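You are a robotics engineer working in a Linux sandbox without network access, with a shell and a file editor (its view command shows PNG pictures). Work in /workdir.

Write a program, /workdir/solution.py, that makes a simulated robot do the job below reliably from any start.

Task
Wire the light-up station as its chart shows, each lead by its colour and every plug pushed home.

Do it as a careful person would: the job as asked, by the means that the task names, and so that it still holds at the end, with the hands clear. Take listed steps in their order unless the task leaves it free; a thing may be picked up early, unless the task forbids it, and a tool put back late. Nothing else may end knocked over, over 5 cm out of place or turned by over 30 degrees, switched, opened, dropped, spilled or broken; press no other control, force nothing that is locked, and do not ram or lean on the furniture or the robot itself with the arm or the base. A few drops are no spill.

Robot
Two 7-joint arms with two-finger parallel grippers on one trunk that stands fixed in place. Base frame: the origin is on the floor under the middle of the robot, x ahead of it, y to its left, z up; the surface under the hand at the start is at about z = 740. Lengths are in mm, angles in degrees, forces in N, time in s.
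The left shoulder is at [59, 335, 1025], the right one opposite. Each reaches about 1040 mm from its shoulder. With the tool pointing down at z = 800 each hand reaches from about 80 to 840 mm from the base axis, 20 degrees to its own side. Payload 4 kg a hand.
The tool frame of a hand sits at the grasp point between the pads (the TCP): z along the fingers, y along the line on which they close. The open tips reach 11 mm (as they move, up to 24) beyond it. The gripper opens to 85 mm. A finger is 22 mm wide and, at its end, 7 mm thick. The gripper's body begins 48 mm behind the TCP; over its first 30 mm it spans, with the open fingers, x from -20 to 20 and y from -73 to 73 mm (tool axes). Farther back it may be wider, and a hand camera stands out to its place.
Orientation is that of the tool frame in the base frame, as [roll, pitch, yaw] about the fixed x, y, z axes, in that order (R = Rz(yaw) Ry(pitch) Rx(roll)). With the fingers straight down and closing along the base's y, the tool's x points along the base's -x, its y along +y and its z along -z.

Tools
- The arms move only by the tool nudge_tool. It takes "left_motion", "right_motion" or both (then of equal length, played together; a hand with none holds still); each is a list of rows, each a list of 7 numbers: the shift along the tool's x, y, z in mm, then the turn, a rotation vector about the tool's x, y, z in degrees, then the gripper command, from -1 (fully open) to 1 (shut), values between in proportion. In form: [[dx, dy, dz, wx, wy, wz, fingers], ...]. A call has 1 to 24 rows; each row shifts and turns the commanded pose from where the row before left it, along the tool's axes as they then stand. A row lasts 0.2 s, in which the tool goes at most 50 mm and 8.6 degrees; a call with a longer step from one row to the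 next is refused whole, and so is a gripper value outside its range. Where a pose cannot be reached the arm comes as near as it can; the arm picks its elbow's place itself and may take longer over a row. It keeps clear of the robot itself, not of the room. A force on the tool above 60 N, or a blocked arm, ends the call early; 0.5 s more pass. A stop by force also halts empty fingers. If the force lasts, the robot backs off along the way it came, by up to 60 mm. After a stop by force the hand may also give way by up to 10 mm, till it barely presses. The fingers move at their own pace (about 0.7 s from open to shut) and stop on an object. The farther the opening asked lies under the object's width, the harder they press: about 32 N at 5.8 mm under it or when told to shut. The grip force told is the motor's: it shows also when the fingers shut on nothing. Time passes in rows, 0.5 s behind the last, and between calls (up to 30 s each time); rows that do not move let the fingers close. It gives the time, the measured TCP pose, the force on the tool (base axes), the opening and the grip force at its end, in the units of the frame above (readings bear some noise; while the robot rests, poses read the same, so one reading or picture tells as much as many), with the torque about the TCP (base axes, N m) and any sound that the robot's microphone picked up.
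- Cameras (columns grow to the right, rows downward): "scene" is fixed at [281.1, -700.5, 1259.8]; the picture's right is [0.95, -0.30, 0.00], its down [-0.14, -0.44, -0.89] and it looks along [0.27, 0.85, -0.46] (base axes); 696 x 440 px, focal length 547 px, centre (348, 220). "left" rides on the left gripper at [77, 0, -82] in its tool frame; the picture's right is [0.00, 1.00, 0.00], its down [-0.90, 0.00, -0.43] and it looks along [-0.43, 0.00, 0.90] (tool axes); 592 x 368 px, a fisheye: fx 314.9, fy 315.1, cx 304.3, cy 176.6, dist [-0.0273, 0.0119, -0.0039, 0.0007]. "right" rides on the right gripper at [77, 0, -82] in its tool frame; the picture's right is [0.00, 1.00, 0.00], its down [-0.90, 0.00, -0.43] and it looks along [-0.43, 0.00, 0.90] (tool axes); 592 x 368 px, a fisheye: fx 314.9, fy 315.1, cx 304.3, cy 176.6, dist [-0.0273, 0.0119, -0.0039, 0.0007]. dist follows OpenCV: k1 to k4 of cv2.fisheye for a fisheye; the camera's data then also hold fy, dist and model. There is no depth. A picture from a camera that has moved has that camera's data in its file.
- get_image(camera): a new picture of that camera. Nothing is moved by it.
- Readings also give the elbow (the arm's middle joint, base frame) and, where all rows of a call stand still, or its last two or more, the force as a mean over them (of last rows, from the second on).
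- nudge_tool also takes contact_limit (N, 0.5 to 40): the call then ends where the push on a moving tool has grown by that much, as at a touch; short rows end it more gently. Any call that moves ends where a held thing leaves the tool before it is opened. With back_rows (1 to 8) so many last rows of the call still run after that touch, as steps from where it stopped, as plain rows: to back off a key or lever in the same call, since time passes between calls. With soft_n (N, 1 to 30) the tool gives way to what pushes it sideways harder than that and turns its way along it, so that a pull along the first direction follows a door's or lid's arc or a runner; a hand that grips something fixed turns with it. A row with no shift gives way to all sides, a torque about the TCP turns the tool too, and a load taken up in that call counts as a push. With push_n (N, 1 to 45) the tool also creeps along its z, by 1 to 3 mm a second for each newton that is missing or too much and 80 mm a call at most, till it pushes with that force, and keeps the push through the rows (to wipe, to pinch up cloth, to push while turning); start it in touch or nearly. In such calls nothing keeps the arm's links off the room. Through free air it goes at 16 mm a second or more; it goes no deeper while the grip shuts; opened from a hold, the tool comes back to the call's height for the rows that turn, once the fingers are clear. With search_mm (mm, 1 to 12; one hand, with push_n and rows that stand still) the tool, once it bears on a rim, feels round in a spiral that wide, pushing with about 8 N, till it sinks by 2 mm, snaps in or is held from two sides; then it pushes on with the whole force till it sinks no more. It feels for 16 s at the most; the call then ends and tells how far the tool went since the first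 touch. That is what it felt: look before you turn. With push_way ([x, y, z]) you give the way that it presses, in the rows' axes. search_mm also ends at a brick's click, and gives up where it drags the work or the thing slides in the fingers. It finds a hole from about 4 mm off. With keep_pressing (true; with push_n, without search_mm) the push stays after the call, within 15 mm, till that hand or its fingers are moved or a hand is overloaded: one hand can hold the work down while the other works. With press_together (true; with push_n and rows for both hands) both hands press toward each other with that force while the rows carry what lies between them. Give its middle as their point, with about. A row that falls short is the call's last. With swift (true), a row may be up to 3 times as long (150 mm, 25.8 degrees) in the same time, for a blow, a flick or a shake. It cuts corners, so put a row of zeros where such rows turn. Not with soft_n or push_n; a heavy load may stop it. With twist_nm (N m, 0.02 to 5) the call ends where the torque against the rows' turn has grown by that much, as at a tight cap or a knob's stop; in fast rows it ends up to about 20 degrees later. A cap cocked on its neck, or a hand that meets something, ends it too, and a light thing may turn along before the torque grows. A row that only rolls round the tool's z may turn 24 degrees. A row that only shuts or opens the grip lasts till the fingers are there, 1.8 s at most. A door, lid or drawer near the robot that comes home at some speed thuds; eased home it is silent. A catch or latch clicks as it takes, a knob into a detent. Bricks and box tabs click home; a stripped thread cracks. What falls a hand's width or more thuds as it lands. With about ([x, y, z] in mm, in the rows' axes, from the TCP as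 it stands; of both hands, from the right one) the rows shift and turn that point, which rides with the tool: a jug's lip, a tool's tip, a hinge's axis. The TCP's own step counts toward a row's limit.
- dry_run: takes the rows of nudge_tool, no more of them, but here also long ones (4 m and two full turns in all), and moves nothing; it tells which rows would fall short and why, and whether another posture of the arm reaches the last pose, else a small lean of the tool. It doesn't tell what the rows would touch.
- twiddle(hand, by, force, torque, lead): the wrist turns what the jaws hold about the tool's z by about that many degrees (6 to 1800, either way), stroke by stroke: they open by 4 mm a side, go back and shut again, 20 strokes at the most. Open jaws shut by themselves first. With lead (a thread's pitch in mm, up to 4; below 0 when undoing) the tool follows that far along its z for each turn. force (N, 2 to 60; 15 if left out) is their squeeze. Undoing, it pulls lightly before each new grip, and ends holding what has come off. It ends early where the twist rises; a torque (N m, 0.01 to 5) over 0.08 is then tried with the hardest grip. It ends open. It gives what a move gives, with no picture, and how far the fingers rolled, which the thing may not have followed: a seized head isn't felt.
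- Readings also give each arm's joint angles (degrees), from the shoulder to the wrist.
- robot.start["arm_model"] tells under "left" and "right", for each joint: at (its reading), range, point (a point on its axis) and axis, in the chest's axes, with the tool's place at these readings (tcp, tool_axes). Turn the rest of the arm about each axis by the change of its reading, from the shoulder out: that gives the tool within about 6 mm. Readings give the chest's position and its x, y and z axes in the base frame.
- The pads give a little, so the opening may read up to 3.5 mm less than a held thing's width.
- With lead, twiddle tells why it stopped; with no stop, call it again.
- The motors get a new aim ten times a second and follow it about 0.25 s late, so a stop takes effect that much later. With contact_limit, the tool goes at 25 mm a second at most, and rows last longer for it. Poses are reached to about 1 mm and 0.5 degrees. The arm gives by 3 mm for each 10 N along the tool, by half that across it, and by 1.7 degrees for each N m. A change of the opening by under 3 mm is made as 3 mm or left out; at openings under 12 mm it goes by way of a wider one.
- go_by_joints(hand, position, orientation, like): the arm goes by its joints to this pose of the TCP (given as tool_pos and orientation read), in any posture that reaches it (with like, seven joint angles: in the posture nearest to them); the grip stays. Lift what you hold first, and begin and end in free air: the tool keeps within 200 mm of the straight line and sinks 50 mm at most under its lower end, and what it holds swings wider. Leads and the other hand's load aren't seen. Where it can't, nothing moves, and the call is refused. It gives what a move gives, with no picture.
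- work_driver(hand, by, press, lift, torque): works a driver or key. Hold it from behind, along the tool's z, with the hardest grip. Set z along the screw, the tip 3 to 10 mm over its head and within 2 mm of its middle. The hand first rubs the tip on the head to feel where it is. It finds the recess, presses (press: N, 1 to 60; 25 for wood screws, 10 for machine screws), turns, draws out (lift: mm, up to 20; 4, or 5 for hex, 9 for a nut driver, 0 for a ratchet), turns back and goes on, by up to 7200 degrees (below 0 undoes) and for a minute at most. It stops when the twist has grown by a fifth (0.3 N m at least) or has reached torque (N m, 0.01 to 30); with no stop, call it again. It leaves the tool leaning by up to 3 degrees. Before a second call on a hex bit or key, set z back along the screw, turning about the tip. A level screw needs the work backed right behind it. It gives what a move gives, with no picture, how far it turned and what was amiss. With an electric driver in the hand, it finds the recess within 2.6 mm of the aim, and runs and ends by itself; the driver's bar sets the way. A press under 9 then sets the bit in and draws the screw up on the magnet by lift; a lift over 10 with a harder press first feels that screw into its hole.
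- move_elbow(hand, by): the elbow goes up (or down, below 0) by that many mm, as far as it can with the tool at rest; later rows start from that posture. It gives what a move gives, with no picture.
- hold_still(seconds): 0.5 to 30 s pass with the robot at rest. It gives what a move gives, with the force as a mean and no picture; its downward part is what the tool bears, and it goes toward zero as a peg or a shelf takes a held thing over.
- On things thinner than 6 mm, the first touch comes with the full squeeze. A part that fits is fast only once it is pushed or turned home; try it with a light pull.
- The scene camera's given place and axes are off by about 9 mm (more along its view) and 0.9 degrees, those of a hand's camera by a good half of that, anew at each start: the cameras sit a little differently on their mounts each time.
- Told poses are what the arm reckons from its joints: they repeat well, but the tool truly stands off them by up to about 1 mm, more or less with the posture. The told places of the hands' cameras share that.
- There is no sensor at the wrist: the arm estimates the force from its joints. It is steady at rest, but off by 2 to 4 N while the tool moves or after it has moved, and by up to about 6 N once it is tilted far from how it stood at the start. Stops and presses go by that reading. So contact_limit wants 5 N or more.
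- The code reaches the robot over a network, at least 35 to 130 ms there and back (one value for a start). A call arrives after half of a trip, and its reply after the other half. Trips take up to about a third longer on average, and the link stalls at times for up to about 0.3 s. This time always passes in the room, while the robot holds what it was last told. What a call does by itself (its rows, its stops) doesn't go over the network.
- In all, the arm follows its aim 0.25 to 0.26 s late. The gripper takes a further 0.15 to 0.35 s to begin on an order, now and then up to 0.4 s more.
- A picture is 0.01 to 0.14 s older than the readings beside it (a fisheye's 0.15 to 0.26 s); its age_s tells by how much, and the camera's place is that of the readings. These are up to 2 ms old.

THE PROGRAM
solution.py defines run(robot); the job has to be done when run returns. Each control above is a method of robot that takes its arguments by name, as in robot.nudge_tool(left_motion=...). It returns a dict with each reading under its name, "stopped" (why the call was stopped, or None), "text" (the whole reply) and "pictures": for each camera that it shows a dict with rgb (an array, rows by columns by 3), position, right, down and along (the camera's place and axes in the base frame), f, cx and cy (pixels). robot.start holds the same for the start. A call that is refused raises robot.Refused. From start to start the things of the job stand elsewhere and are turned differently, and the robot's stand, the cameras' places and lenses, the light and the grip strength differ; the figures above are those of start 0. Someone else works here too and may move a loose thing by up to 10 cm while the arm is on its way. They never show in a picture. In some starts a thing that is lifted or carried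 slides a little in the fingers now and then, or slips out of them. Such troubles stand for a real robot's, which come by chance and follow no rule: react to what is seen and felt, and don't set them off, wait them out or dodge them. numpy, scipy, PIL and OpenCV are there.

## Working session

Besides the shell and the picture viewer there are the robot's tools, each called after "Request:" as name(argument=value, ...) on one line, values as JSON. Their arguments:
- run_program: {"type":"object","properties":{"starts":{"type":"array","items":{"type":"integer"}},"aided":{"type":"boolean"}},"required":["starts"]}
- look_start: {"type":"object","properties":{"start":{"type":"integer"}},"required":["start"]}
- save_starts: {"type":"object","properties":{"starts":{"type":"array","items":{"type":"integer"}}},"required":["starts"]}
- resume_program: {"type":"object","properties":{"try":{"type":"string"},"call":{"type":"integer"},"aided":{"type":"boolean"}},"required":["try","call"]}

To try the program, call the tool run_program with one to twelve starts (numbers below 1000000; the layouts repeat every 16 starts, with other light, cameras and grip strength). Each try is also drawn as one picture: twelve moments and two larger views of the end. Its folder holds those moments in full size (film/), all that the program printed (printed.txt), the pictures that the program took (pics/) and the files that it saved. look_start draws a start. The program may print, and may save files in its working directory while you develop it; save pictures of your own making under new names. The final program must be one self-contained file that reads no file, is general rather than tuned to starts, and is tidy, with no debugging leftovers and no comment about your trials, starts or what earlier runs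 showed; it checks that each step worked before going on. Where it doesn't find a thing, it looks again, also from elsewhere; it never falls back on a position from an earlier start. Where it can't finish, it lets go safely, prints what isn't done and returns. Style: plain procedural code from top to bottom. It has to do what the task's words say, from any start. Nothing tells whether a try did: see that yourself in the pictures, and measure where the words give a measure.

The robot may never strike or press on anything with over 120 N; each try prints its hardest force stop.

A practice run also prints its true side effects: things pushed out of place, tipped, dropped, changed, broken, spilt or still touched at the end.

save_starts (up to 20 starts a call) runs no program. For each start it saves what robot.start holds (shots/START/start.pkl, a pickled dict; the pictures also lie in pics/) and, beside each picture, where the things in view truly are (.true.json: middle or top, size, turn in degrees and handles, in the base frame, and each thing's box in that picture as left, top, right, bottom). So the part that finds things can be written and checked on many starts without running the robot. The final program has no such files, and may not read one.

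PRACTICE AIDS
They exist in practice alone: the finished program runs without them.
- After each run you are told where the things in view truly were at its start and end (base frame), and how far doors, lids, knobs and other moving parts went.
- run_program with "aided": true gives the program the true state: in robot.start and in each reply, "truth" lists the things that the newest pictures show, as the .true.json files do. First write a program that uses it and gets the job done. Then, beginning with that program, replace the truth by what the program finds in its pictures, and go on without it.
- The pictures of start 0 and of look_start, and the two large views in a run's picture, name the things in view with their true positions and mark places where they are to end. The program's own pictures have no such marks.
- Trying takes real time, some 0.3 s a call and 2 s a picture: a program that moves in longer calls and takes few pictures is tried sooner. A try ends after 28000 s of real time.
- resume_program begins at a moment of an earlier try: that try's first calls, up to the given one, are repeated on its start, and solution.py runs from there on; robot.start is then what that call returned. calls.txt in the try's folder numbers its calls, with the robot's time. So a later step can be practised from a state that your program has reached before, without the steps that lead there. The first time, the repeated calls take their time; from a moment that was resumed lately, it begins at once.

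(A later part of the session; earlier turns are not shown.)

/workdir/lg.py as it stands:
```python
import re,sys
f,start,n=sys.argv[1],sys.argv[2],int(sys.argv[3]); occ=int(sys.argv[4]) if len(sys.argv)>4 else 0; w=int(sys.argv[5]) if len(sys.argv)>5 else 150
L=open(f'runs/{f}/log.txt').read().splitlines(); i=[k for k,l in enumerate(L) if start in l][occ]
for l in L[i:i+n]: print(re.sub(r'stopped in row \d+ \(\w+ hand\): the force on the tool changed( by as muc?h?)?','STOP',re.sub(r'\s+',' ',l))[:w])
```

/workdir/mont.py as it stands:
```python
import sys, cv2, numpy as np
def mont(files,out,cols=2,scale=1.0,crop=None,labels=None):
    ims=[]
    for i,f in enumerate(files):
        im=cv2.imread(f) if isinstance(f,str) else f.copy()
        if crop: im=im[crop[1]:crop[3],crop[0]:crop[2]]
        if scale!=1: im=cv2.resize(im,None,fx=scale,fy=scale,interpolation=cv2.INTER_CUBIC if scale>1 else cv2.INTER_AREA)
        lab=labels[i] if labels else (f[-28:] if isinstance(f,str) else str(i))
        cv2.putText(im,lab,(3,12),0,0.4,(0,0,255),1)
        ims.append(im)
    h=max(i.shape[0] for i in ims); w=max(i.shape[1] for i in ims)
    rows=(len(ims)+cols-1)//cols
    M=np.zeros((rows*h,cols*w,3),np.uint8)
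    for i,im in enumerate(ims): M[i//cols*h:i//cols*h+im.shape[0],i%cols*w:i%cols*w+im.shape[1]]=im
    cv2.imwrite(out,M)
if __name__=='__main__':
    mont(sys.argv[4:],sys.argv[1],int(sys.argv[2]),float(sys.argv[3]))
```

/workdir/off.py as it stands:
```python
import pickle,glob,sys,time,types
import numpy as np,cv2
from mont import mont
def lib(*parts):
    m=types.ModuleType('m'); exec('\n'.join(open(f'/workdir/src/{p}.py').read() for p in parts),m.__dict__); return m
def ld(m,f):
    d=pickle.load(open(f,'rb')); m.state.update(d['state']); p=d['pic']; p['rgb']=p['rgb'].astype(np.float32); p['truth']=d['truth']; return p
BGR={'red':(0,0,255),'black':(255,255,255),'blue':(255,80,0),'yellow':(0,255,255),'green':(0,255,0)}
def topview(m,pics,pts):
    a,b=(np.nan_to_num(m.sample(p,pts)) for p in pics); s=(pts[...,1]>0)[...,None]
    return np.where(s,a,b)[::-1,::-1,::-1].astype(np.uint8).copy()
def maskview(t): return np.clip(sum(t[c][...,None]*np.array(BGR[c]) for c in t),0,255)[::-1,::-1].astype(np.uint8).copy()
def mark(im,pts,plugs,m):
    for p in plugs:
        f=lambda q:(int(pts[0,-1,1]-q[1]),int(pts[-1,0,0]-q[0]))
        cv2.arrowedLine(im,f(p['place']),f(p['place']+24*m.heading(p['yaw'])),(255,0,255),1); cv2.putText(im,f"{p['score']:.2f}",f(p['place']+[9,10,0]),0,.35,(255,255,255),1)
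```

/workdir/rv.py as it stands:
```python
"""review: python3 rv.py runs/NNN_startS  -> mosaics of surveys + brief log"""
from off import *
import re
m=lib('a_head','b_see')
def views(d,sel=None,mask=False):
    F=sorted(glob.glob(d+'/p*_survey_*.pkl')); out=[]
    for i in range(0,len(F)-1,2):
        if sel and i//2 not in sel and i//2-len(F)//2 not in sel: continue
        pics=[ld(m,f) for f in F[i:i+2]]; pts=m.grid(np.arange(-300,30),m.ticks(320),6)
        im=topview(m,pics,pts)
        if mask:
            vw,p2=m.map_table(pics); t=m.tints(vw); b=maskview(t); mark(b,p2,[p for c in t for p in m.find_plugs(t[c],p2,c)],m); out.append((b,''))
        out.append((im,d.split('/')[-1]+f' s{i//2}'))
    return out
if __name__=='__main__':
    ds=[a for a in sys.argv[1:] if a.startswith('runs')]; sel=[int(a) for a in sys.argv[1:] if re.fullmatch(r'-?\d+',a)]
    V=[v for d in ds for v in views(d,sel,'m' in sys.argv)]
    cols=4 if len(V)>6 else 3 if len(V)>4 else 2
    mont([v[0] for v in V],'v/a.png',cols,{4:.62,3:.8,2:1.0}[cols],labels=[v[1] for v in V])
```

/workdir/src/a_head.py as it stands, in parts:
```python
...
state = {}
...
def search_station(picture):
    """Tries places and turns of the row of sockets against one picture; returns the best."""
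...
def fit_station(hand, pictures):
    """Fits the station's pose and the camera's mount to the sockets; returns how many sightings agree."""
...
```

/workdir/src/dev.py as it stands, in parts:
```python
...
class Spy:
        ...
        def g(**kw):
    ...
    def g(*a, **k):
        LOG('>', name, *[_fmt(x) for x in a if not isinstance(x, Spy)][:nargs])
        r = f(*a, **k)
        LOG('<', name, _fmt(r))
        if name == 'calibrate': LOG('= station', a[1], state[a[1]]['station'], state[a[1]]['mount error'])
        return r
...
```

Request:
run_program(starts=[15,17,31,34])

```text
start 15: the program ran to its end; ended at 812 s after 529 calls; force stops 0; side effects: none; picture: runs/026_start15/film.png
truly, at the start (base frame, mm): red lead middle [622.0, -64.0, 742.0]; red plug middle [636.0, 137.0, 746.0], turned -4.0 degrees; red plug middle [607.0, -265.0, 746.0], turned 176.0 degrees; blue lead middle [532.0, -56.0, 744.0]; blue plug middle [515.0, 144.0, 745.0], turned 3.0 degrees; blue plug middle [540.0, -257.0, 745.0], turned 178.0 degrees; black lead middle [550.0, -51.0, 742.0]; black plug middle [595.0, 145.0, 746.0], turned -15.0 degrees; black plug middle [495.0, -244.0, 746.0], turned 170.0 degrees; yellow lead middle [465.0, -132.0, 742.0]; yellow plug middle [460.0, 71.0, 746.0], turned 1.0 degrees; yellow plug middle [468.0, -335.0, 746.0], turned -179.0 degrees; green lead middle [429.0, -138.0, 742.0]; green plug middle [430.0, 65.0, 745.0], turned 0.0 degrees; green plug middle [427.0, -342.0, 745.0], turned 180.0 degrees
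truly, at the end (base frame, mm): red lead middle [550.0, 0.0, 759.0]; red plug middle [646.0, 75.0, 776.0], turned -90.0 degrees; red plug middle [643.0, -34.0, 775.0], turned -89.0 degrees; blue lead middle [541.0, -190.0, 758.0]; blue plug middle [646.0, -166.0, 776.0], turned -91.0 degrees; blue plug middle [646.0, -230.0, 776.0], turned -90.0 degrees; black lead middle [522.0, 54.0, 755.0]; black plug middle [646.0, 117.0, 776.0], turned -90.0 degrees; black plug middle [588.0, -31.0, 751.0], turned -81.0 degrees; yellow lead middle [543.0, -198.0, 760.0]; yellow plug middle [648.0, -122.0, 776.0], turned -90.0 degrees; yellow plug middle [648.0, -272.0, 776.0], turned -90.0 degrees; green lead middle [567.0, -217.0, 768.0]; green plug middle [648.0, -78.0, 776.0], turned -90.0 degrees; green plug middle [648.0, -356.0, 776.0], turned -90.0 degrees; brass guide plate middle [500.0, -545.0, 744.0], turned -86.0 degrees
Not plugged in: black to jig LOGIC

start 17: the program ran to its end; ended at 47 s after 40 calls; force stops 0; side effects: none; picture: runs/026_start17/film.png
truly, at the start (base frame, mm): red lead middle [630.0, -17.0, 742.0]; red plug middle [637.0, 185.0, 746.0], turned -2.0 degrees; red plug middle [621.0, -218.0, 746.0], turned 178.0 degrees; blue lead middle [548.0, 16.0, 742.0]; blue plug middle [547.0, 217.0, 745.0], turned 0.0 degrees; blue plug middle [547.0, -185.0, 745.0], turned -180.0 degrees; black lead middle [515.0, -3.0, 742.0]; black plug middle [515.0, 199.0, 746.0], turned 0.0 degrees; black plug middle [514.0, -204.0, 746.0], turned 180.0 degrees; yellow lead middle [473.0, 48.0, 742.0]; yellow plug middle [475.0, 251.0, 746.0], turned -1.0 degrees; yellow plug middle [469.0, -155.0, 746.0], turned 179.0 degrees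; green lead middle [412.0, -38.0, 742.0]; green plug middle [422.0, 165.0, 745.0], turned -3.0 degrees; green plug middle [400.0, -241.0, 745.0], turned 177.0 degrees; brass guide plate middle [500.0, -445.0, 744.0], turned -86.0 degrees
truly, at the end (base frame, mm): red lead middle [630.0, -17.0, 742.0]; red plug middle [637.0, 185.0, 746.0], turned -2.0 degrees; red plug middle [621.0, -218.0, 746.0], turned 178.0 degrees; blue lead middle [548.0, 16.0, 742.0]; blue plug middle [547.0, 217.0, 745.0], turned 0.0 degrees; blue plug middle [547.0, -185.0, 745.0], turned -180.0 degrees; black lead middle [515.0, -3.0, 742.0]; black plug middle [515.0, 199.0, 746.0], turned 0.0 degrees; black plug middle [514.0, -204.0, 746.0], turned 180.0 degrees; yellow lead middle [473.0, 48.0, 742.0]; yellow plug middle [475.0, 251.0, 746.0], turned -1.0 degrees; yellow plug middle [469.0, -155.0, 746.0], turned 179.0 degrees; green lead middle [412.0, -38.0, 742.0]; green plug middle [422.0, 165.0, 745.0], turned -3.0 degrees; green plug middle [400.0, -241.0, 745.0], turned 177.0 degrees; brass guide plate middle [500.0, -445.0, 744.0], turned -86.0 degrees
The sockets were not found.
Not plugged in: red to supply LED, red to jig LAMP, black to supply 3V, black to jig LOGIC, blue to generator VIDEO, blue to jig VIDEO, yellow to generator DATA, yellow to jig DATA, green to generator SYNC, green to jig SYNC

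start 31: the program ran to its end; ended at 688 s after 457 calls; force stops 0; side effects: none; picture: runs/026_start31/film.png
truly, at the start (base frame, mm): red lead middle [622.0, -64.0, 742.0]; red plug middle [636.0, 137.0, 746.0], turned -4.0 degrees; red plug middle [607.0, -264.0, 746.0], turned 176.0 degrees; blue lead middle [532.0, -56.0, 744.0]; blue plug middle [515.0, 144.0, 745.0], turned 3.0 degrees; blue plug middle [540.0, -256.0, 745.0], turned 178.0 degrees; black lead middle [550.0, -51.0, 742.0]; black plug middle [595.0, 145.0, 746.0], turned -15.0 degrees; black plug middle [495.0, -243.0, 746.0], turned 170.0 degrees; yellow lead middle [465.0, -132.0, 742.0]; yellow plug middle [460.0, 71.0, 746.0], turned 1.0 degrees; yellow plug middle [468.0, -335.0, 746.0], turned -179.0 degrees; green lead middle [429.0, -138.0, 742.0]; green plug middle [430.0, 65.0, 745.0], turned 0.0 degrees; green plug middle [427.0, -342.0, 745.0], turned 180.0 degrees; brass guide plate middle [500.0, -545.0, 744.0], turned -86.0 degrees
truly, at the end (base frame, mm): red lead middle [541.0, 20.0, 758.0]; red plug middle [646.0, 75.0, 777.0], turned -90.0 degrees; red plug middle [646.0, -34.0, 776.0], turned -90.0 degrees; blue lead middle [540.0, -195.0, 757.0]; blue plug middle [646.0, -166.0, 776.0], turned -90.0 degrees; blue plug middle [646.0, -230.0, 776.0], turned -90.0 degrees; black lead middle [540.0, 64.0, 759.0]; black plug middle [646.0, 117.0, 776.0], turned -90.0 degrees; black plug middle [646.0, 10.0, 776.0], turned -90.0 degrees; yellow lead middle [543.0, -198.0, 759.0]; yellow plug middle [648.0, -122.0, 776.0], turned -90.0 degrees; yellow plug middle [648.0, -272.0, 776.0], turned -90.0 degrees; green lead middle [567.0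, -217.0, 767.0]; green plug middle [648.0, -78.0, 776.0], turned -90.0 degrees; green plug middle [649.0, -356.0, 776.0], turned -90.0 degrees; brass guide plate middle [500.0, -545.0, 744.0], turned -86.0 degrees
All five leads are plugged in.

start 34: the program ran to its end; ended at 75 s after 42 calls; force stops 0; side effects: none; picture: runs/026_start34/film.png
truly, at the start (base frame, mm): red lead middle [619.0, 96.0, 742.0]; red plug middle [606.0, 297.0, 746.0], turned 3.0 degrees; red plug middle [630.0, -104.0, 746.0], turned -177.0 degrees; blue lead middle [562.0, 82.0, 742.0]; blue plug middle [566.0, 283.0, 745.0], turned -1.0 degrees; blue plug middle [557.0, -119.0, 745.0], turned 179.0 degrees; black lead middle [505.0, 134.0, 742.0]; black plug middle [499.0, 335.0, 746.0], turned 2.0 degrees; black plug middle [510.0, -67.0, 746.0], turned -178.0 degrees; yellow lead middle [459.0, 105.0, 742.0]; yellow plug middle [458.0, 308.0, 746.0], turned 0.0 degrees; yellow plug middle [459.0, -98.0, 746.0], turned -180.0 degrees; green lead middle [415.0, 125.0, 742.0]; green plug middle [417.0, 329.0, 745.0], turned -1.0 degrees; green plug middle [411.0, -78.0, 745.0], turned 179.0 degrees; brass guide plate middle [500.0, -345.0, 744.0], turned -86.0 degrees
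truly, at the end (base frame, mm): red lead middle [619.0, 96.0, 742.0]; red plug middle [606.0, 297.0, 746.0], turned 3.0 degrees; red plug middle [630.0, -104.0, 746.0], turned -177.0 degrees; blue lead middle [562.0, 82.0, 742.0]; blue plug middle [566.0, 283.0, 745.0], turned -1.0 degrees; blue plug middle [557.0, -119.0, 745.0], turned 179.0 degrees; black lead middle [505.0, 134.0, 742.0]; black plug middle [499.0, 335.0, 746.0], turned 2.0 degrees; black plug middle [510.0, -67.0, 746.0], turned -178.0 degrees; yellow lead middle [459.0, 105.0, 742.0]; yellow plug middle [458.0, 308.0, 746.0], turned 0.0 degrees; yellow plug middle [459.0, -98.0, 746.0], turned -180.0 degrees; green lead middle [415.0, 125.0, 742.0]; green plug middle [417.0, 329.0, 745.0], turned -1.0 degrees; green plug middle [411.0, -78.0, 745.0], turned 179.0 degrees; brass guide plate middle [500.0, -345.0, 744.0], turned -86.0 degrees
The sockets were not found.
Not plugged in: red to supply LED, red to jig LAMP, black to supply 3V, black to jig LOGIC, blue to generator VIDEO, blue to jig VIDEO, yellow to generator DATA, yellow to jig DATA, green to generator SYNC, green to jig SYNC
```

```bash
cd /workdir && python3 br.py 'runs/026*'
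```

```text
026_start15 J ! nosearch [659.9 -100.1 740.1 0.1] ! nosearch ! nosearch J [660.3 -98.4 740.1 -0.1] s0:10 blue>black rake(red [-23 236] 84 0) s1:10 blue>black shift(black [-165 -144] -100 0) [-175 -155 6] s2:10 blue>black shift(red [ -52 -165] -92 0) [ -50 -220 6] s3:10 blue>black ! hide s4:10 blue>black RED + + s5:8 blue>black BLUE ! slide [ 0.2  0.  -4. ] x1.7 + + <POP 308 wire> ! pulled jig VIDEO 1 s6:6 ! moved recheck recheck recheck recheck s7:7 BLUE + s8:6 BLACK + ! slide [-0.   0.  -2.5] x0.7 ! DROP at socket jig LOGIC X PLUG-FAIL put_back s9:5 shift(black [-24 109] 8 0) [-50 20 6] <BLOCKED 514 carry> s10:5 shift(black [-31 91] 12 0) [-50 20 6] <BLOCKED 543 carry> s11:5 shift(yellow [-198 168] 88 0) [-195 200 6] s12:5 BLACK TAKE-FAIL s13:5 BLACK TAKE-FAIL s14:5 BLACK TAKE-FAIL s15:5 BLACK ! DROP at socket jig LOGIC X PLUG-FAIL put_back s16:5 YELLOW + + s17:3 GREEN x2.9 + + s18:1
026_start17 ! nosearch [659.6 0.5 740. 0.] ! nosearch ! nosearch [652.2 -1.7 740. 0.5]
026_start31 J ! nosearch [658.8 -98.8 739.9 0.] ! nosearch ! nosearch J [658.1 -97.7 740.2 -0.2] s0:10 blue>black rake(red [-23 236] 84 0) s1:10 blue>black shift(red [ -50 -166] -92 0) [ -50 -205 6] s2:10 blue>black shift(black [-163 -146] -100 0) [-170 -155 6] s3:10 blue>black ! hide s4:10 blue>black shift(red [ -50 -205] -88 0) [ -50 -215 6] s5:10 blue>black RED ! slide [ 0.2  0.  -0.3] + + s6:8 blue>black ! moved BLUE TAKE-FAIL s7:8 blue>black BLUE <LEFT 312 carry> put_back put_back s8:8 blue>black BLUE + + <POP 395 wire> ! pulled supply LED 1 s9:6 recheck recheck recheck recheck s10:7 RED + s11:6 BLACK + ! slide [-0.5  0.   1.6] + s12:4 YELLOW + + s13:2 GREEN + + s14:0
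026_start34 J ! nosearch J [660.5 101.4 739.9 -0.] ! nosearch ! nosearch [656.5 97.5 740. -0.8]
```

```bash
cd /workdir && python3 lg.py 026_start17 '> calibrate right' 16 0 130; echo; python3 lg.py 026_start31 '> wire blue' 22 1 250 | tail -16; echo; python3 lg.py 026_start15 '> shift (black [-24' 12 0 170 | tail -5;  python3 lg.py 026_start15 '> recheck jig LAMP' 8 0 150
```

```text
> calibrate right
 38 calibrate r [-160.6 -60.2 169.9] [-0.1 30. -0.2] F[-1.5 -0.6 0.9] o85.1 J[24, 28, -27, 111, 62, 38, 85] 
 pic 10 calibrate right
! nosearch
 40 calibrate r [-209.8 0.2 170.1] [-0.3 30.1 -0.1] F[-1.1 -1. 1.1] o85.1 J[34, 30, -28, 108, 61, 46, 77] 
 pic 11 calibrate right
! nosearch
 42 calibrate r [-129.5 -160. 169.6] [-0.1 29.9 0.1] F[-1.8 -0.6 -0.2] o85.1 J[9, 24, -25, 117, 63, 28, 96] 
 pic 12 calibrate right
 47 park r [-238.8 -330.3 241.1] [-44.6 0.1 0.1] F[-0.2 -0.2 0.5] o85.1 J[-28, 13, -33, 106, 8, 62, 128] 
< calibrate False
= station right [652.2 -1.7 740. 0.5] [0.3 0. 0.5 0. 0. 0. ]

 302 take l [-142.8 234.6 31. ] [92.1 19.8 0. ] F[-1.7 0.7 -0.1] o20.0 J[30, 52, -6, 84, 24, 59, 39] 
< take <l blue jig VIDEO [92. 20. -0.]>
> take (blue [-119. -159.] -84.0 0.94)
 304 take r [-118.5 -156. 137.9] [-84.3 -0.1 -0.1] F[-2.4 -1.3 -0.8] o50.4 J[4, 34, -7, 93, 5, 54, 83] 
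 pic 44 take right
 306 take r [-118.3 -155.8 78.9] [-83.8 0.2 -0.1] F[-0.1 -2.2 -1.8] o28.4 J[5, 39, -6, 96, 6, 45, 82] 
 309 take r [-119. -155.4 27.2] [-83.9 0.2 -0.2] F[-0.7 -0.3 -2.2] o28.4 J[5, 45, -6, 98, 7, 38, 81] 
 310 take r [-118.9 -155.3 27.4] [-84.4 0.2 -0.2] F[-1. -0.5 -1.8] o20.0 J[6, 45, -6, 98, 7, 38, 80] 
< take <r blue generator VIDEO [-84. 0. 0.]>
 312 carry l [-148.4 235.2 75.7] [92.1 19.8 0. ] F[-1.1 1.1 -1.8] o20.0 J[29, 47, -7, 84, 23, 64, 40] r [-123.9 -155.5 73.2] [-84.4 0.2 -0.1] F[ 0. -1.5 -3.1] o0.0 J[5, 39, -7, 98, 6, 44, 81] stopped in row 2 (right hand): the held thing left the too
 312 carry l [-148.4 235.3 75.5] [92.1 19.8 0. ] F[-1.1 1.2 -1.8] o20.0 J[29, 47, -7, 84, 23, 63, 40] stopped in row 1 (right hand): the held thing left the tool; the comma
 313 carry l [-231. 234.8 84.1] [92. 19.8 -0.2] F[0.8 2.1 0.7] o0.0 J[34, 40, -8, 99, 23, 58, 32] stopped in row 5 (left hand): the held thing left the tool; the comman
> put_back <r blue generator VIDEO [-84. 0. 0.]>
 315 let_go r [-124. -155.5 72.9] [-84.4 0.2 -0.2] F[-0.1 -1.8 -2.8] o28.8 J[5, 39, -7, 97, 6, 44, 81] 
 316 rise r [-123.8 -155.3 129.4] [-84.4 0.2 -0.2] F[ 1.5 -2. -1.7] o28.8 J[4, 34, -8, 94, 6, 52, 81] 
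 318 park r [-239.8 -329.8 239.9] [-44.9 0.2 0.3] F[-0.4 -1.4 -2. ] o28.8 J[-40, 15, -31, 104, 8, 62, 141] 

< take <l black None [ 8. 0. -0.]>
 512 carry l [-29.6 106.8 46.4] [ 8. -0.1 0.2] F[-0.5 -2.4 -2.7] o11.9 J[15, 68, -42, 52, 40, 72, 123] 
 514 carry l [-37. 85.4 49.5] [10. 2.5 8.1] F[-1.3 3. -0.1] o11.9 J[24, 70, -40, 43, 44, 82, 119] stopped in row 4 (left hand): the arm was blocked (hand on something o
 516 carry l [-36.7 84.7 50. ] [10. 2.1 8.7] F[-2.7 3.9 1.5] o11.9 J[24, 72, -41, 41, 46, 84, 119] stopped in row 3 (left hand): the arm was blocked (hand on something o
 517 lay_down l [-36.5 85.7 49.4] [10.1 2. 7.9] F[-1.3 1.1 -1.5] o11.9 J[23, 71, -42, 42, 46, 82, 119] STOP
> recheck jig LAMP
 346 recheck r [-20.6 64.7 137.4] [-0. 0.1 -0.4] F[-0.6 0.4 -0.4] o20.8 J[16, 59, -34, 48, 29, 79, 139] 
 351 recheck r [-18.7 66.3 58. ] [-0. 0.1 0.1] F[0.2 1.1 0. ] o20.8 J[15, 64, -32, 53, 31, 70, 138] 
 352 recheck r [-19. 65.2 57.9] [-0.1 0. 0. ] F[-0.6 -1. 0.5] o11.9 J[15, 64, -32, 53, 31, 70, 138] 
 354 recheck r [-19.2 65. 57.8] [-0.1 0.3 0.2] F[0.4 0.3 1.1] o11.9 J[15, 64, -32, 53, 31, 69, 137] STOP
 356 recheck r [-18.6 65.2 58.3] [ 0.3 -1.3 -0.7] F[-20.1 -6.4 7. ] o11.9 J[16, 65, -32, 50, 30, 73, 139] 
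 356 ease_off r [-18.8 65.1 57.9] [ 0.2 -0.4 -0.3] F[-3.9 -1. 1.9] o11.9 J[16, 65, -32, 52, 31, 71, 138] 
 358 let_go r [-18.9 65.2 57.9] [ 0.1 -0.4 -0.3] F[-0.4 1.4 0.6] o20.8 J[16, 64, -32, 52, 31, 71, 138] 
```

```bash
cd /workdir && cat > t6.py <<'E'
from off import *
from multiprocessing import Pool
def job(d):
    m=lib('a_head'); out=[]
    for hand in ('left','right'):
        F=sorted(glob.glob(d+f'/p*_calibrate_{hand}.pkl'))
        n=1 if len(F)==8 else len(F)-7 if len(F)>8 else len(F)
        row=[]
        for f in F[:n]:
            p=ld(m,f); own=m.state[hand]; g=np.array([660,0,740,0.]); own['station']=g.copy(); own['mount error']=np.zeros(6)
            own['station']=g+m.search_station(p); row.append(m.fit_station(hand,[p]))
        tot=None
        if len(F)>=8:
            P=[ld(m,f) for f in F[-8:]]; tot=m.fit_station(hand,P)
        out.append(f'{row}{tot}')
    return d[5:]+' '+' '.join(out)
if __name__=='__main__':
    D=sorted(x for a in sys.argv[1:] for x in glob.glob(a))
    with Pool(4) as p: print(' | '.join(p.map(job,D)))
E
nproc; timeout 550 python3 t6.py 'runs/01[567]*' 'runs/02[346]*'
```

```text
2multiprocessing.pool.RemoteTraceback: 
"""
Traceback (most recent call last):
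  File "/workdir/t6.py", line 11, in job
    own['station']=g+m.search_station(p); row.append(m.fit_station(hand,[p]))
                                                     ~~~~~~~~~~~~~^^^^^^^^^^
  File "<string>", line 311, in fit_station
  File "<string>", line 98, in pose
  File "<string>", line 91, in base_pose
KeyError: 'reply'
"""

The above exception was the direct cause of the following exception:

Traceback (most recent call last):
  File "/workdir/t6.py", line 19, in <module>
    with Pool(4) as p: print(' | '.join(p.map(job,D)))
                                        ~~~~~^^^^^^^
KeyError: 'reply'
```

```bash
cd /workdir && sed -i "s/m=lib('a_head'); out=\[\]/m=lib('a_head'); m.pose=lambda h:None; out=[]/; s/Pool(4)/Pool(2)/" t6.py && OMP_NUM_THREADS=1 timeout 560 python3 t6.py 'runs/01[67]*' 'runs/02[46]*'
```

```text
016_start51 [9]54 [8]51 | 016_start53 [10]55 [11]54 | 016_start54 [10]51 [8]51 | 016_start55 [10]55 [10]54 | 016_start57 [9]55 [10]52 | 016_start59 [10]55 [10]54 | 016_start61 [9]53 [9]52 | 016_start63 [10]56 [10]56 | 017_start64 [9]53 [10]52 | 017_start65 [10]55 [8]49 | 017_start66 [8]51 [6]43 | 017_start68 [10]55 [9]50 | 017_start72 [10]55 [10]55 | 017_start74 [8]52 [8]53 | 017_start76 [8]51 [11]55 | 017_start78 [10]55 [9]50 | 024_start13 [10, 7]51 [10, 10, 9]53 | 024_start15 [10, 10]56 [11, 10, 10]53 | 024_start17 [8, 8]50 [8, 7, 6]45 | 024_start18 [8, 8]51 [8, 11, 6]50 | 026_start15 [10, 10]55 [10, 10, 11]52 | 026_start17 [10, 8]50 [8, 7, 4]None | 026_start31 [8, 9]54 [11, 9, 11]54 | 026_start34 [10, 10]54 [5, 7, 2]None
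```

```bash
cd /workdir && python3 lg.py 026_start15 '> wire black' 9 1 125; python3 lg.py 026_start15 '> wire black' 9 2 125;python3 lg.py 026_start15 '> wire black' 9 4 125; python3 rv.py runs/026_start15 9 12 13 16
```

```text
> wire black
> take (black [-59. 19.] -16.0 0.78)
 587 take l [-62. 19.3 137.5] [-16.2 -0.2 0.4] F[-1.4 -1.6 0. ] o50.5 J[26, 66, -45, 36, 41, 87, 145] 
 pic 58 take left
 590 take l [-70.5 22.2 78.6] [-16. 0.3 -0.3] F[-2.2 0.1 -2.1] o20.5 J[23, 68, -47, 46, 44, 78, 140] 
 594 take l [-68.7 22.3 37.8] [-15.8 0.3 0.1] F[0.5 1.3 1.1] o20.5 J[24, 71, -45, 48, 44, 74, 139] STOP
 594 let_go l [-68.9 22.1 38. ] [-15.8 0.3 0.1] F[0.7 1.6 0.8] o20.5 J[24, 71, -45, 48, 44, 74, 139] 
 596 rise l [-69.4 22.3 129.4] [-15.9 -0.1 -0.3] F[-0.8 -1.6 -1.6] o20.5 J[25, 65, -46, 41, 41, 84, 142] 
 598 park l [-240.1 329.5 239.7] [45.1 0.1 0.2] F[-1. -1.7 -1.4] o20.5 J[-21, 19, -48, 103, 16, 65, 102] 
> wire black
> take (black [-66. 20.] -16.0 0.66)
 608 take l [-69. 20.5 138.8] [-15.9 -0.1 0. ] F[-2.6 0.1 -2.1] o50.5 J[25, 65, -47, 39, 42, 86, 143] 
 pic 61 take left
 612 take l [-49.8 14.9 77.8] [-16.4 -0.1 0. ] F[-1.9 -0.2 -3.6] o20.5 J[26, 71, -45, 36, 43, 82, 145] 
 615 take l [-49. 16.3 37.3] [-16.4 -0.1 0.1] F[-0.8 -0.3 2.1] o20.5 J[26, 74, -44, 38, 43, 78, 144] STOP
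 616 let_go l [-49.5 16.2 37.5] [-16.4 0. 0.1] F[0.8 0.8 1.8] o20.5 J[26, 74, -44, 39, 43, 78, 144] 
 617 rise l [-50.7 15.9 129.6] [-16.4 0. 0. ] F[ 0.2 -0.5 -1.1] o20.5 J[27, 68, -45, 32, 41, 88, 147] 
 620 park l [-242.3 329.3 239.3] [45.5 0.1 -0.1] F[-1.2 -0.8 -0.9] o20.5 J[-21, 19, -47, 104, 15, 64, 103] 
> wire black
> take (black [-66. 21.] -16.0 0.63)
 652 take l [-67.8 20.9 139.1] [-15.9 -0.5 0. ] F[-0.6 -0.3 -1.7] o50.0 J[26, 66, -47, 38, 42, 87, 143] 
 pic 67 take left
 655 take l [-49.3 16.1 78.5] [-15.8 0.3 0. ] F[-1.7 1. -1.1] o20.0 J[26, 71, -45, 37, 43, 82, 144] 
 658 take l [-49.5 15.4 29.2] [-16.2 0.3 0. ] F[-0.7 -0.7 -0.9] o20.0 J[26, 74, -44, 40, 44, 77, 143] 
 660 take l [-49.6 15.3 29.1] [-16.3 0.3 0. ] F[-0.8 -0.9 -0.8] o11.9 J[26, 74, -44, 40, 44, 77, 143] 
< take <l black jig LOGIC [-16. 0. 0.]>
 661 carry l [-55. 15.4 73.9] [-16.3 0.2 0. ] F[-0.6 0.6 -2.5] o11.9 J[26, 70, -45, 39, 42, 80, 144] 
```

View /workdir/v/a.png

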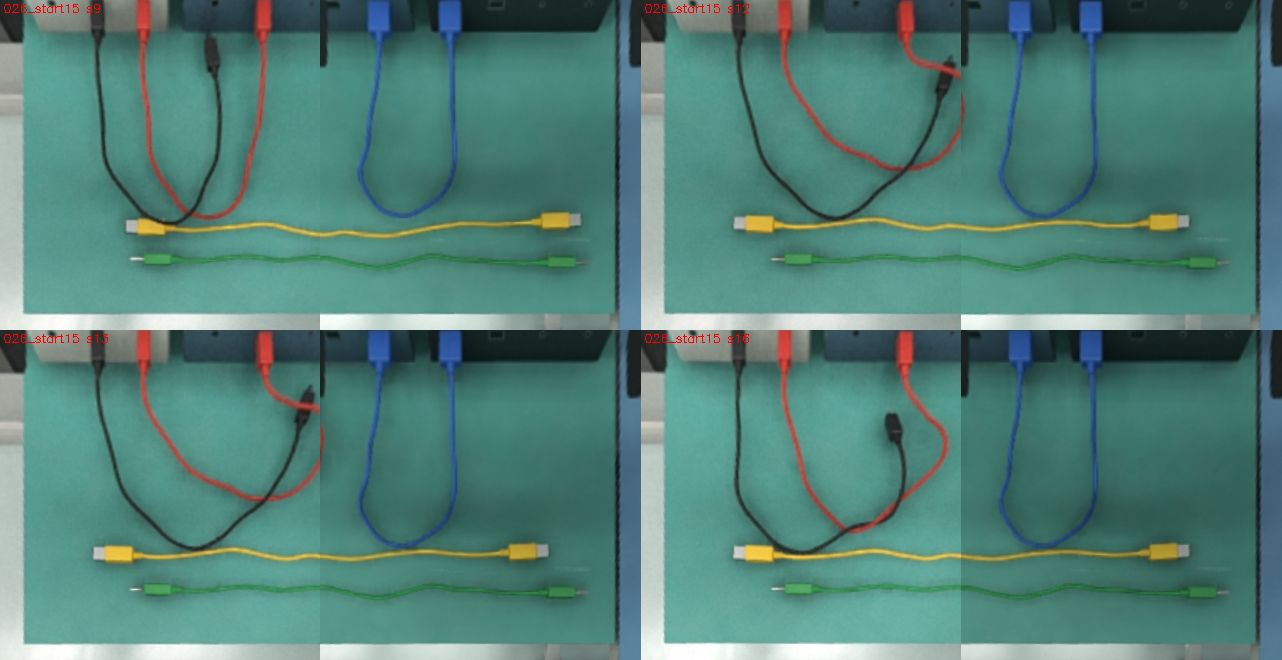

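```bash
cd /workdir; cat mk.sh; wc src/*; cat src/a_head.py
```

```text
cd /workdir; cat src/a_head.py src/b_see.py src/c_do.py > final.py; cat final.py src/dev.py > solution.py; python3 -c "import solution"
  336  1978 15198 src/a_head.py
  107   700  5516 src/b_see.py
  422  2467 19911 src/c_do.py
   53   318  2745 src/dev.py
   12    63   636 src/t_survey.py
   17    92   937 src/x_drop.py
   16    89   845 src/x_head.txt
   42   252  2140 src/x_misc.py
   13    88   817 src/x_post.py
   41   259  2253 src/x_push.py
   27   174  1477 src/x_roll.py
 1086  6480 52475 total
"""Wires the light-up station: five leads, ten plugs, as the chart shows.

Each hand first measures the row of sockets with its camera.  Then, lead by lead, the
robot looks over the mat, clears what is in the way, takes a plug in each hand and
pushes both in till they snap.

All planning is done in the station's frame: its origin lies on the table under the
front of the boxes, x points into the boxes, y to the left and z up.  A hand's
attitude is [yaw, lean, tilt]: the yaw is the way a held plug points, the lean turns
the hand about the line on which the fingers close, the tilt about the plug's axis.
"""
import contextlib
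import itertools

import cv2
import numpy as np
from scipy.optimize import least_squares
from scipy.spatial.transform import Rotation

# Socket: place along the row, width, height (0: round), contrast of hole and of rim.
SOCKETS = {
    'supply 12V': (259, 5.8, 0, -1, 0),
    'supply 3V': (217, 5.8, 0, -1, 0),
    'supply LED': (175, 5.8, 0, -1, 0),
    'jig LOGIC': (110, 5.8, 0, -1, 0.8),
    'jig LAMP': (66, 5.8, 0, -1, 0.8),
    'jig SYNC': (22, 3.8, 0, -1, 0.8),
    'jig DATA': (-22, 12.3, 9, -1, 0.8),
    'jig VIDEO': (-66, 14.3, 5.3, -1, 0.8),
    'generator VIDEO': (-130, 14.3, 5.3, -0.25, 1),
    'generator DATA': (-172, 12.3, 9, -0.25, 1),
    'generator AUX': (-214, 3.8, 0, -0.25, 1),
    'generator SYNC': (-256, 3.8, 0, -0.25, 1),
}
CHART = {
    'red': ('supply LED', 'jig LAMP'),
    'black': ('supply 3V', 'jig LOGIC'),
    'blue': ('generator VIDEO', 'jig VIDEO'),
    'yellow': ('generator DATA', 'jig DATA'),
    'green': ('generator SYNC', 'jig SYNC'),
}
# Plug: width and height of its body, length of its metal tip.
PLUGS = {'red': (12, 12, 10), 'blue': (20, 11, 10), 'black': (12, 12, 10),
         'yellow': (15, 12, 14), 'green': (11, 11, 15)}
KEYED = ('blue', 'yellow')
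HALF_BODY = 14      # half the length of a plug's body
CORD = 360          # length of a lead's cord
SPAN = 403          # between the middles of the two plugs of a straight lead
SOCKET_HEIGHT = 36
TABLE_HEIGHT = 740
FINGERTIP = 24      # beyond the TCP, with the fingers nearly shut
SIDES = {'left': 1, 'right': -1}
# Poses (x, y, z, yaw, lean) of the left hand for measuring the sockets; the right hand mirrors them.
CLOSE_VIEWS = ((-60, -50, 100, 25, 25), (-60, 0, 100, 0, 30), (-90, 90, 75, 0, 30), (-60, 180, 100, -10, 25),
               (-40, 80, 110, 0, 5), (-50, 120, 105, 35, 15), (-110, 150, 110, 80, 20))
# Places of the left hand for looking over the mat.
SURVEY_VIEWS = ((-200, 150, 275), (-150, 190, 215), (-260, 140, 320))
# Joint angles of a parked arm; from this posture it reaches the whole station.
PARKED_JOINTS = np.array([-20, 14, -25, 106, 6, 62, 128])
# Offsets (y, z) at which a socket is felt for, and changes of attitude that free a wedged plug.
PROBES = ((0, 0), (0, 2), (0, -2), (2, 0), (-2, 0), (0, 4), (0, -4), (2, 2), (-2, 2), (2, -2), (-2, -2))
ROCKING = ((0, 0, 0), (0, 0, 3), (0, 0, -3), (0, 3, 0), (0, -3, 0), (2, 0, 0), (-2, 0, 0))
UP = np.array([0, 0, 1.0])

# The last reply, what was heard, which sockets are done, and each hand's aim and calibration.
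state = {}


# ---------------------------------------------------------------- moving

def wrap(angle):
    return (angle + 180) % 360 - 180


def heading(yaw):
    return np.array([np.cos(np.radians(yaw)), np.sin(np.radians(yaw)), 0])


def axes(attitude):
    yaw, lean, tilt = attitude
    return Rotation.from_euler('ZXY', [yaw, tilt, 180 - lean], degrees=True).as_matrix()


def to_station(station, position, turn):
    """Takes a pose from the base frame to that of a station at [x, y, z, yaw]."""
    back = Rotation.from_euler('z', -station[3], degrees=True).as_matrix()
    return back @ (position - station[:3]), back @ turn


def base_pose(hand):
    reply = state['reply']
    turn = Rotation.from_euler('xyz', reply[hand + '_orientation'], degrees=True)
    return np.array(reply[hand + '_tool_pos'], float), turn.as_matrix()


def pose(hand):
    """Where the hand is: position and attitude, the yaw counted on through full turns."""
    position, turn = to_station(state[hand]['station'], *base_pose(hand))
    yaw, tilt, pitch = Rotation.from_matrix(turn).as_euler('ZXY', degrees=True)
    aimed = state[hand]['aim'][1]
    return position, aimed + wrap(np.array([yaw, 180 - pitch, tilt]) - aimed)


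def force(hand):
    return np.array(state['reply'][hand + '_wrist_force'], float)


def note(reply):
    """Keeps a reply and its sounds; a pop means that some plug has been pulled out."""
    state['reply'] = reply
    heard = ' '.join(line for line in reply['text'].splitlines() if line.startswith('heard'))
    state['heard'] += heard
    if 'pop' in heard:
        state['doubted'] |= set(state['home'])


def send(robot, rows, **limits):
    """Plays the rows of each hand; returns whether they all ran."""
    reply = robot.nudge_tool(**{hand + '_motion': part for hand, part in rows.items()}, **limits)
    note(reply)
    return not reply['stopped'] and 'out of reach' not in reply['text']


def move(robot, goals, step=40, **limits):
    """Moves the hands together, each straight to its (position, attitude); returns whether they got there."""
    starts = {hand: np.concatenate(state[hand]['aim']) for hand in goals}
    ways = {hand: np.concatenate(goals[hand]) - starts[hand] for hand in goals}
    count = 1 + int(max(max(np.linalg.norm(way[:3]) / step, np.abs(way[3:]).sum() / 7.5) for way in ways.values()))
    rows = {hand: [] for hand in goals}
    for hand, way in ways.items():
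        turns = [axes(starts[hand][3:] + way[3:] * i / count) for i in range(count + 1)]
        for before, after in zip(turns, turns[1:]):
            twist = Rotation.from_matrix(before.T @ after).as_rotvec(degrees=True)
            rows[hand].append([*(before.T @ way[:3] / count).tolist(), *twist.tolist(), fingers(hand)])
    for first in range(0, count, 24):
        arrived = send(robot, {hand: part[first:first + 24] for hand, part in rows.items()}, **limits)
        for hand, way in ways.items():
            aim = starts[hand] + way * min(1, (first + 24) / count)
            state[hand]['aim'] = aim[:3], aim[3:]
            # Rows go on from the commanded pose: the reading replaces it after a stop, and trims it in free air.
            if not arrived:
                state[hand]['aim'] = pose(hand)
            elif not limits:
                aim += min(0.7, np.linalg.norm(way[:3]) / 150) * (np.concatenate(pose(hand)) - aim)
                state[hand]['aim'] = aim[:3], aim[3:]
        if not arrived:
            return False
    return True


def fingers(hand):
    return 1 - 2 * state[hand]['gap'] / 85


def grip(robot, hand, gap):
    """Drives the fingers to that gap and returns the opening that they reach."""
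    state[hand]['gap'] = gap
    send(robot, {hand: [[0, 0, 0, 0, 0, 0, fingers(hand)]]})
    return state['reply'][hand + '_opening']


def rise(robot, *hands):
    """Lifts those hands that are low straight up, clear of the boxes."""
    low = {hand: state[hand]['aim'] for hand in hands if state[hand]['aim'][0][2] < 115}
    if low:
        move(robot, {hand: ([*position[:2], 130], attitude) for hand, (position, attitude) in low.items()})


def park(robot, *hands):
    """Takes the hands out to their sides, and brings an arm that is in an awkward posture into the usual one."""
    goals = {hand: (np.array([-240, 330 * SIDES[hand], 240]), np.array([45 * SIDES[hand], 0, 0])) for hand in hands}
    rise(robot, *hands)
    move(robot, goals)
    for hand, (position, attitude) in goals.items():
        if abs(state['reply'][hand + '_joint angles'] - PARKED_JOINTS).max() > 40:
            station = state[hand]['station']
            place = station[:3] + Rotation.from_euler('z', station[3], degrees=True).apply(position)
            turn = Rotation.from_matrix(axes(attitude + [station[3], 0, 0])).as_euler('xyz', degrees=True)
            with contextlib.suppress(robot.Refused):
                note(robot.go_by_joints(hand=hand, position=place.tolist(), orientation=turn.tolist(),
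                                        like=PARKED_JOINTS.tolist()))
                state[hand]['aim'] = position, attitude
                state[hand]['aim'] = pose(hand)


# ---------------------------------------------------------------- cameras

def shoot(robot, hand):
    """A picture from the hand at rest, with the pose of that hand in the base frame."""
    note(robot.hold_still(seconds=0.5))
    picture = dict(robot.get_image(camera=hand)['pictures'][hand])
    picture['rgb'] = np.ascontiguousarray(picture['rgb'], np.float32)
    picture['hand'], picture['tool'] = hand, base_pose(hand)
    return picture


def told_mount(hand, picture):
    position, turn = base_pose(hand)
    view = Rotation.from_matrix(np.column_stack([picture['right'], picture['down'], picture['along']]))
    return turn.T @ (np.array(picture['position']) - position), turn.T @ view.as_matrix()


def camera_pose(picture):
    own = state[picture['hand']]
    position, turn = to_station(own['station'], *picture['tool'])
    place, view = own['mount']
    error = Rotation.from_rotvec(own['mount error'][3:], degrees=True).as_matrix()
    return position + turn @ (place + own['mount error'][:3]), turn @ view @ error


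def project(picture, points):
    position, view = camera_pose(picture)
    x, y, z = np.moveaxis((points - position) @ view, -1, 0)
    radius = np.hypot(x, y) + 1e-9
    angle = np.arctan2(radius, z)
    scale = angle * np.polyval([*picture['dist'][::-1], 1], angle ** 2) / radius
    return np.stack([picture['cx'] + picture['f'] * scale * x, picture['cy'] + picture['fy'] * scale * y], -1)


def sample(picture, points):
    """The picture's colours at a grid of points; NaN where they are out of view."""
    pixels = project(picture, points).astype(np.float32)
    return cv2.remap(picture['rgb'], pixels[..., 0], pixels[..., 1], cv2.INTER_LINEAR, borderValue=(np.nan,) * 3)


def grid(xs, ys, zs):
    return np.stack(np.meshgrid(xs, ys, zs, indexing='ij'), -1).astype(float).squeeze()


def ticks(half, pitch=1.0):
    return np.arange(-int(half / pitch), int(half / pitch) + 1) * pitch


# ---------------------------------------------------------------- finding the station

def socket_place(name):
    return np.array([0, SOCKETS[name][0], SOCKET_HEIGHT], float)


def socket_pattern(name, pitch, blur):
    _, width, height, hole_shade, rim_shade = SOCKETS[name]
    y, z = np.meshgrid(ticks(width / 2 + 3, pitch), ticks((height or width) / 2 + 3, pitch), indexing='ij')
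    outside = np.maximum(abs(y) - width / 2, abs(z) - height / 2) if height else np.hypot(y, z) - width / 2
    hole = np.clip(0.5 - outside / pitch, 0, 1)
    rim = np.clip(0.5 - (outside - 0.7) / pitch, 0, 1) - hole
    return cv2.GaussianBlur((hole_shade * hole + rim_shade * rim).astype(np.float32), (0, 0), blur / pitch)


def shade(picture, points):
    return np.nan_to_num(sample(picture, points)[..., 1:].mean(-1))


def search_station(picture):
    """Tries places and turns of the row of sockets against one picture; returns the best."""
    ys, zs = ticks(560, 0.7), SOCKET_HEIGHT + ticks(130, 0.7)
    wall = shade(picture, grid(0, ys, zs))
    eye = camera_pose(picture)[0]
    x, y, z, yaw = np.meshgrid(ticks(130, 4), ticks(200, 4), ticks(20, 10), np.radians(ticks(12, 1.5)), indexing='ij')
    score = -0.02 * abs(z)
    for name in SOCKETS:
        pattern = socket_pattern(name, 0.7, 0.7)
        match = cv2.dilate(cv2.matchTemplate(wall, pattern, cv2.TM_CCOEFF_NORMED), np.ones((7, 7), np.uint8))
        along = SOCKETS[name][0]
        scale = -eye[0] / np.maximum(x - along * np.sin(yaw) - eye[0], 50)
        row = (eye[1] + (y + along * np.cos(yaw) - eye[1]) * scale - ys[0]) / 0.7 - pattern.shape[0] // 2
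        column = (eye[2] + (z + SOCKET_HEIGHT - eye[2]) * scale - zs[0]) / 0.7 - pattern.shape[1] // 2
        score = score + np.maximum(match, 0)[np.clip(row.round().astype(int), 0, match.shape[0] - 1),
                                             np.clip(column.round().astype(int), 0, match.shape[1] - 1)] ** 2
    best = np.unravel_index(score.argmax(), score.shape)
    return np.array([x[best], y[best], z[best], np.degrees(yaw[best])])


def spot_socket(picture, name, radius):
    """The pixel of a socket's middle, looked for within that radius of where it should be."""
    place = socket_place(name)
    sight = place - camera_pose(picture)[0]
    if sight[0] < 0.55 * np.linalg.norm(sight):
        return None
    pattern = socket_pattern(name, 0.25, 0.4)
    patch = place + grid(0, *(ticks(radius + size // 2 * 0.25, 0.25) for size in pattern.shape))
    match = cv2.matchTemplate(shade(picture, patch), pattern, cv2.TM_CCOEFF_NORMED)
    i, j = np.unravel_index(match.argmax(), match.shape)
    if match[i, j] < 0.7 or not (0 < i < len(match) - 1 and 0 < j < len(match) - 1):
        return None
    shift = [k + (a - c) / (2 * (a - 2 * b + c) - 1e-9)
             for k, (a, b, c) in ((i, match[i - 1:i + 2, j]), (j, match[i, j - 1:j + 2]))]
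    return project(picture, place + np.array([0, *shift]) * 0.25 - [0, radius, radius])


def fit_station(hand, pictures):
    """Fits the station's pose and the camera's mount to the sockets; returns how many sightings agree."""
    own = state[hand]

    def misses(values):
        own['station'], own['mount error'] = values[:4], values[4:]
        pixels = [(project(picture, places) - seen).ravel() for picture, places, seen in sightings]
        priors = [values[4:] * [0.05, 0.05, 0.05, 0.5, 0.5, 0.5], [2 * (values[2] - TABLE_HEIGHT)]]
        return np.concatenate(pixels + priors)

    for radius in (10, 4, 2):
        sightings = []
        for picture in pictures:
            found = [(socket_place(name), spot_socket(picture, name, radius)) for name in SOCKETS]
            found = [pair for pair in found if pair[1] is not None]
            if found:
                sightings.append((picture, *map(np.array, zip(*found))))
        if not sightings:
            return 0
        fit = least_squares(misses, np.r_[own['station'], own['mount error']], loss='cauchy', f_scale=1 + radius / 4)
        errors = misses(fit.x)[:-7].reshape(-1, 2)
    own['aim'] = pose(hand)
    return int((np.linalg.norm(errors, axis=1) < 2).sum())


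def calibrate(robot, hand):
    """Finds the station with this hand's camera, from afar and then from close by."""
    side, own = SIDES[hand], state[hand]
    guess = own['station'].copy()
    for x, y in ((-160, 60), (-210, 0), (-130, 160)):
        own['station'], own['mount error'] = guess.copy(), np.zeros(6)
        own['aim'] = pose(hand)
        move(robot, {hand: ([x, y * side, 170], [0, 30, 0])})
        pictures = [shoot(robot, hand)]
        own['station'] = guess + search_station(pictures[0])
        if fit_station(hand, pictures) < 5:
            continue
        for x, y, z, yaw, lean in CLOSE_VIEWS:
            move(robot, {hand: ([x, y * side, z], [yaw * side, lean, 0])})
            pictures.append(shoot(robot, hand))
        if fit_station(hand, pictures) >= 20:
            park(robot, hand)
            return True
    park(robot, hand)
    return False
```

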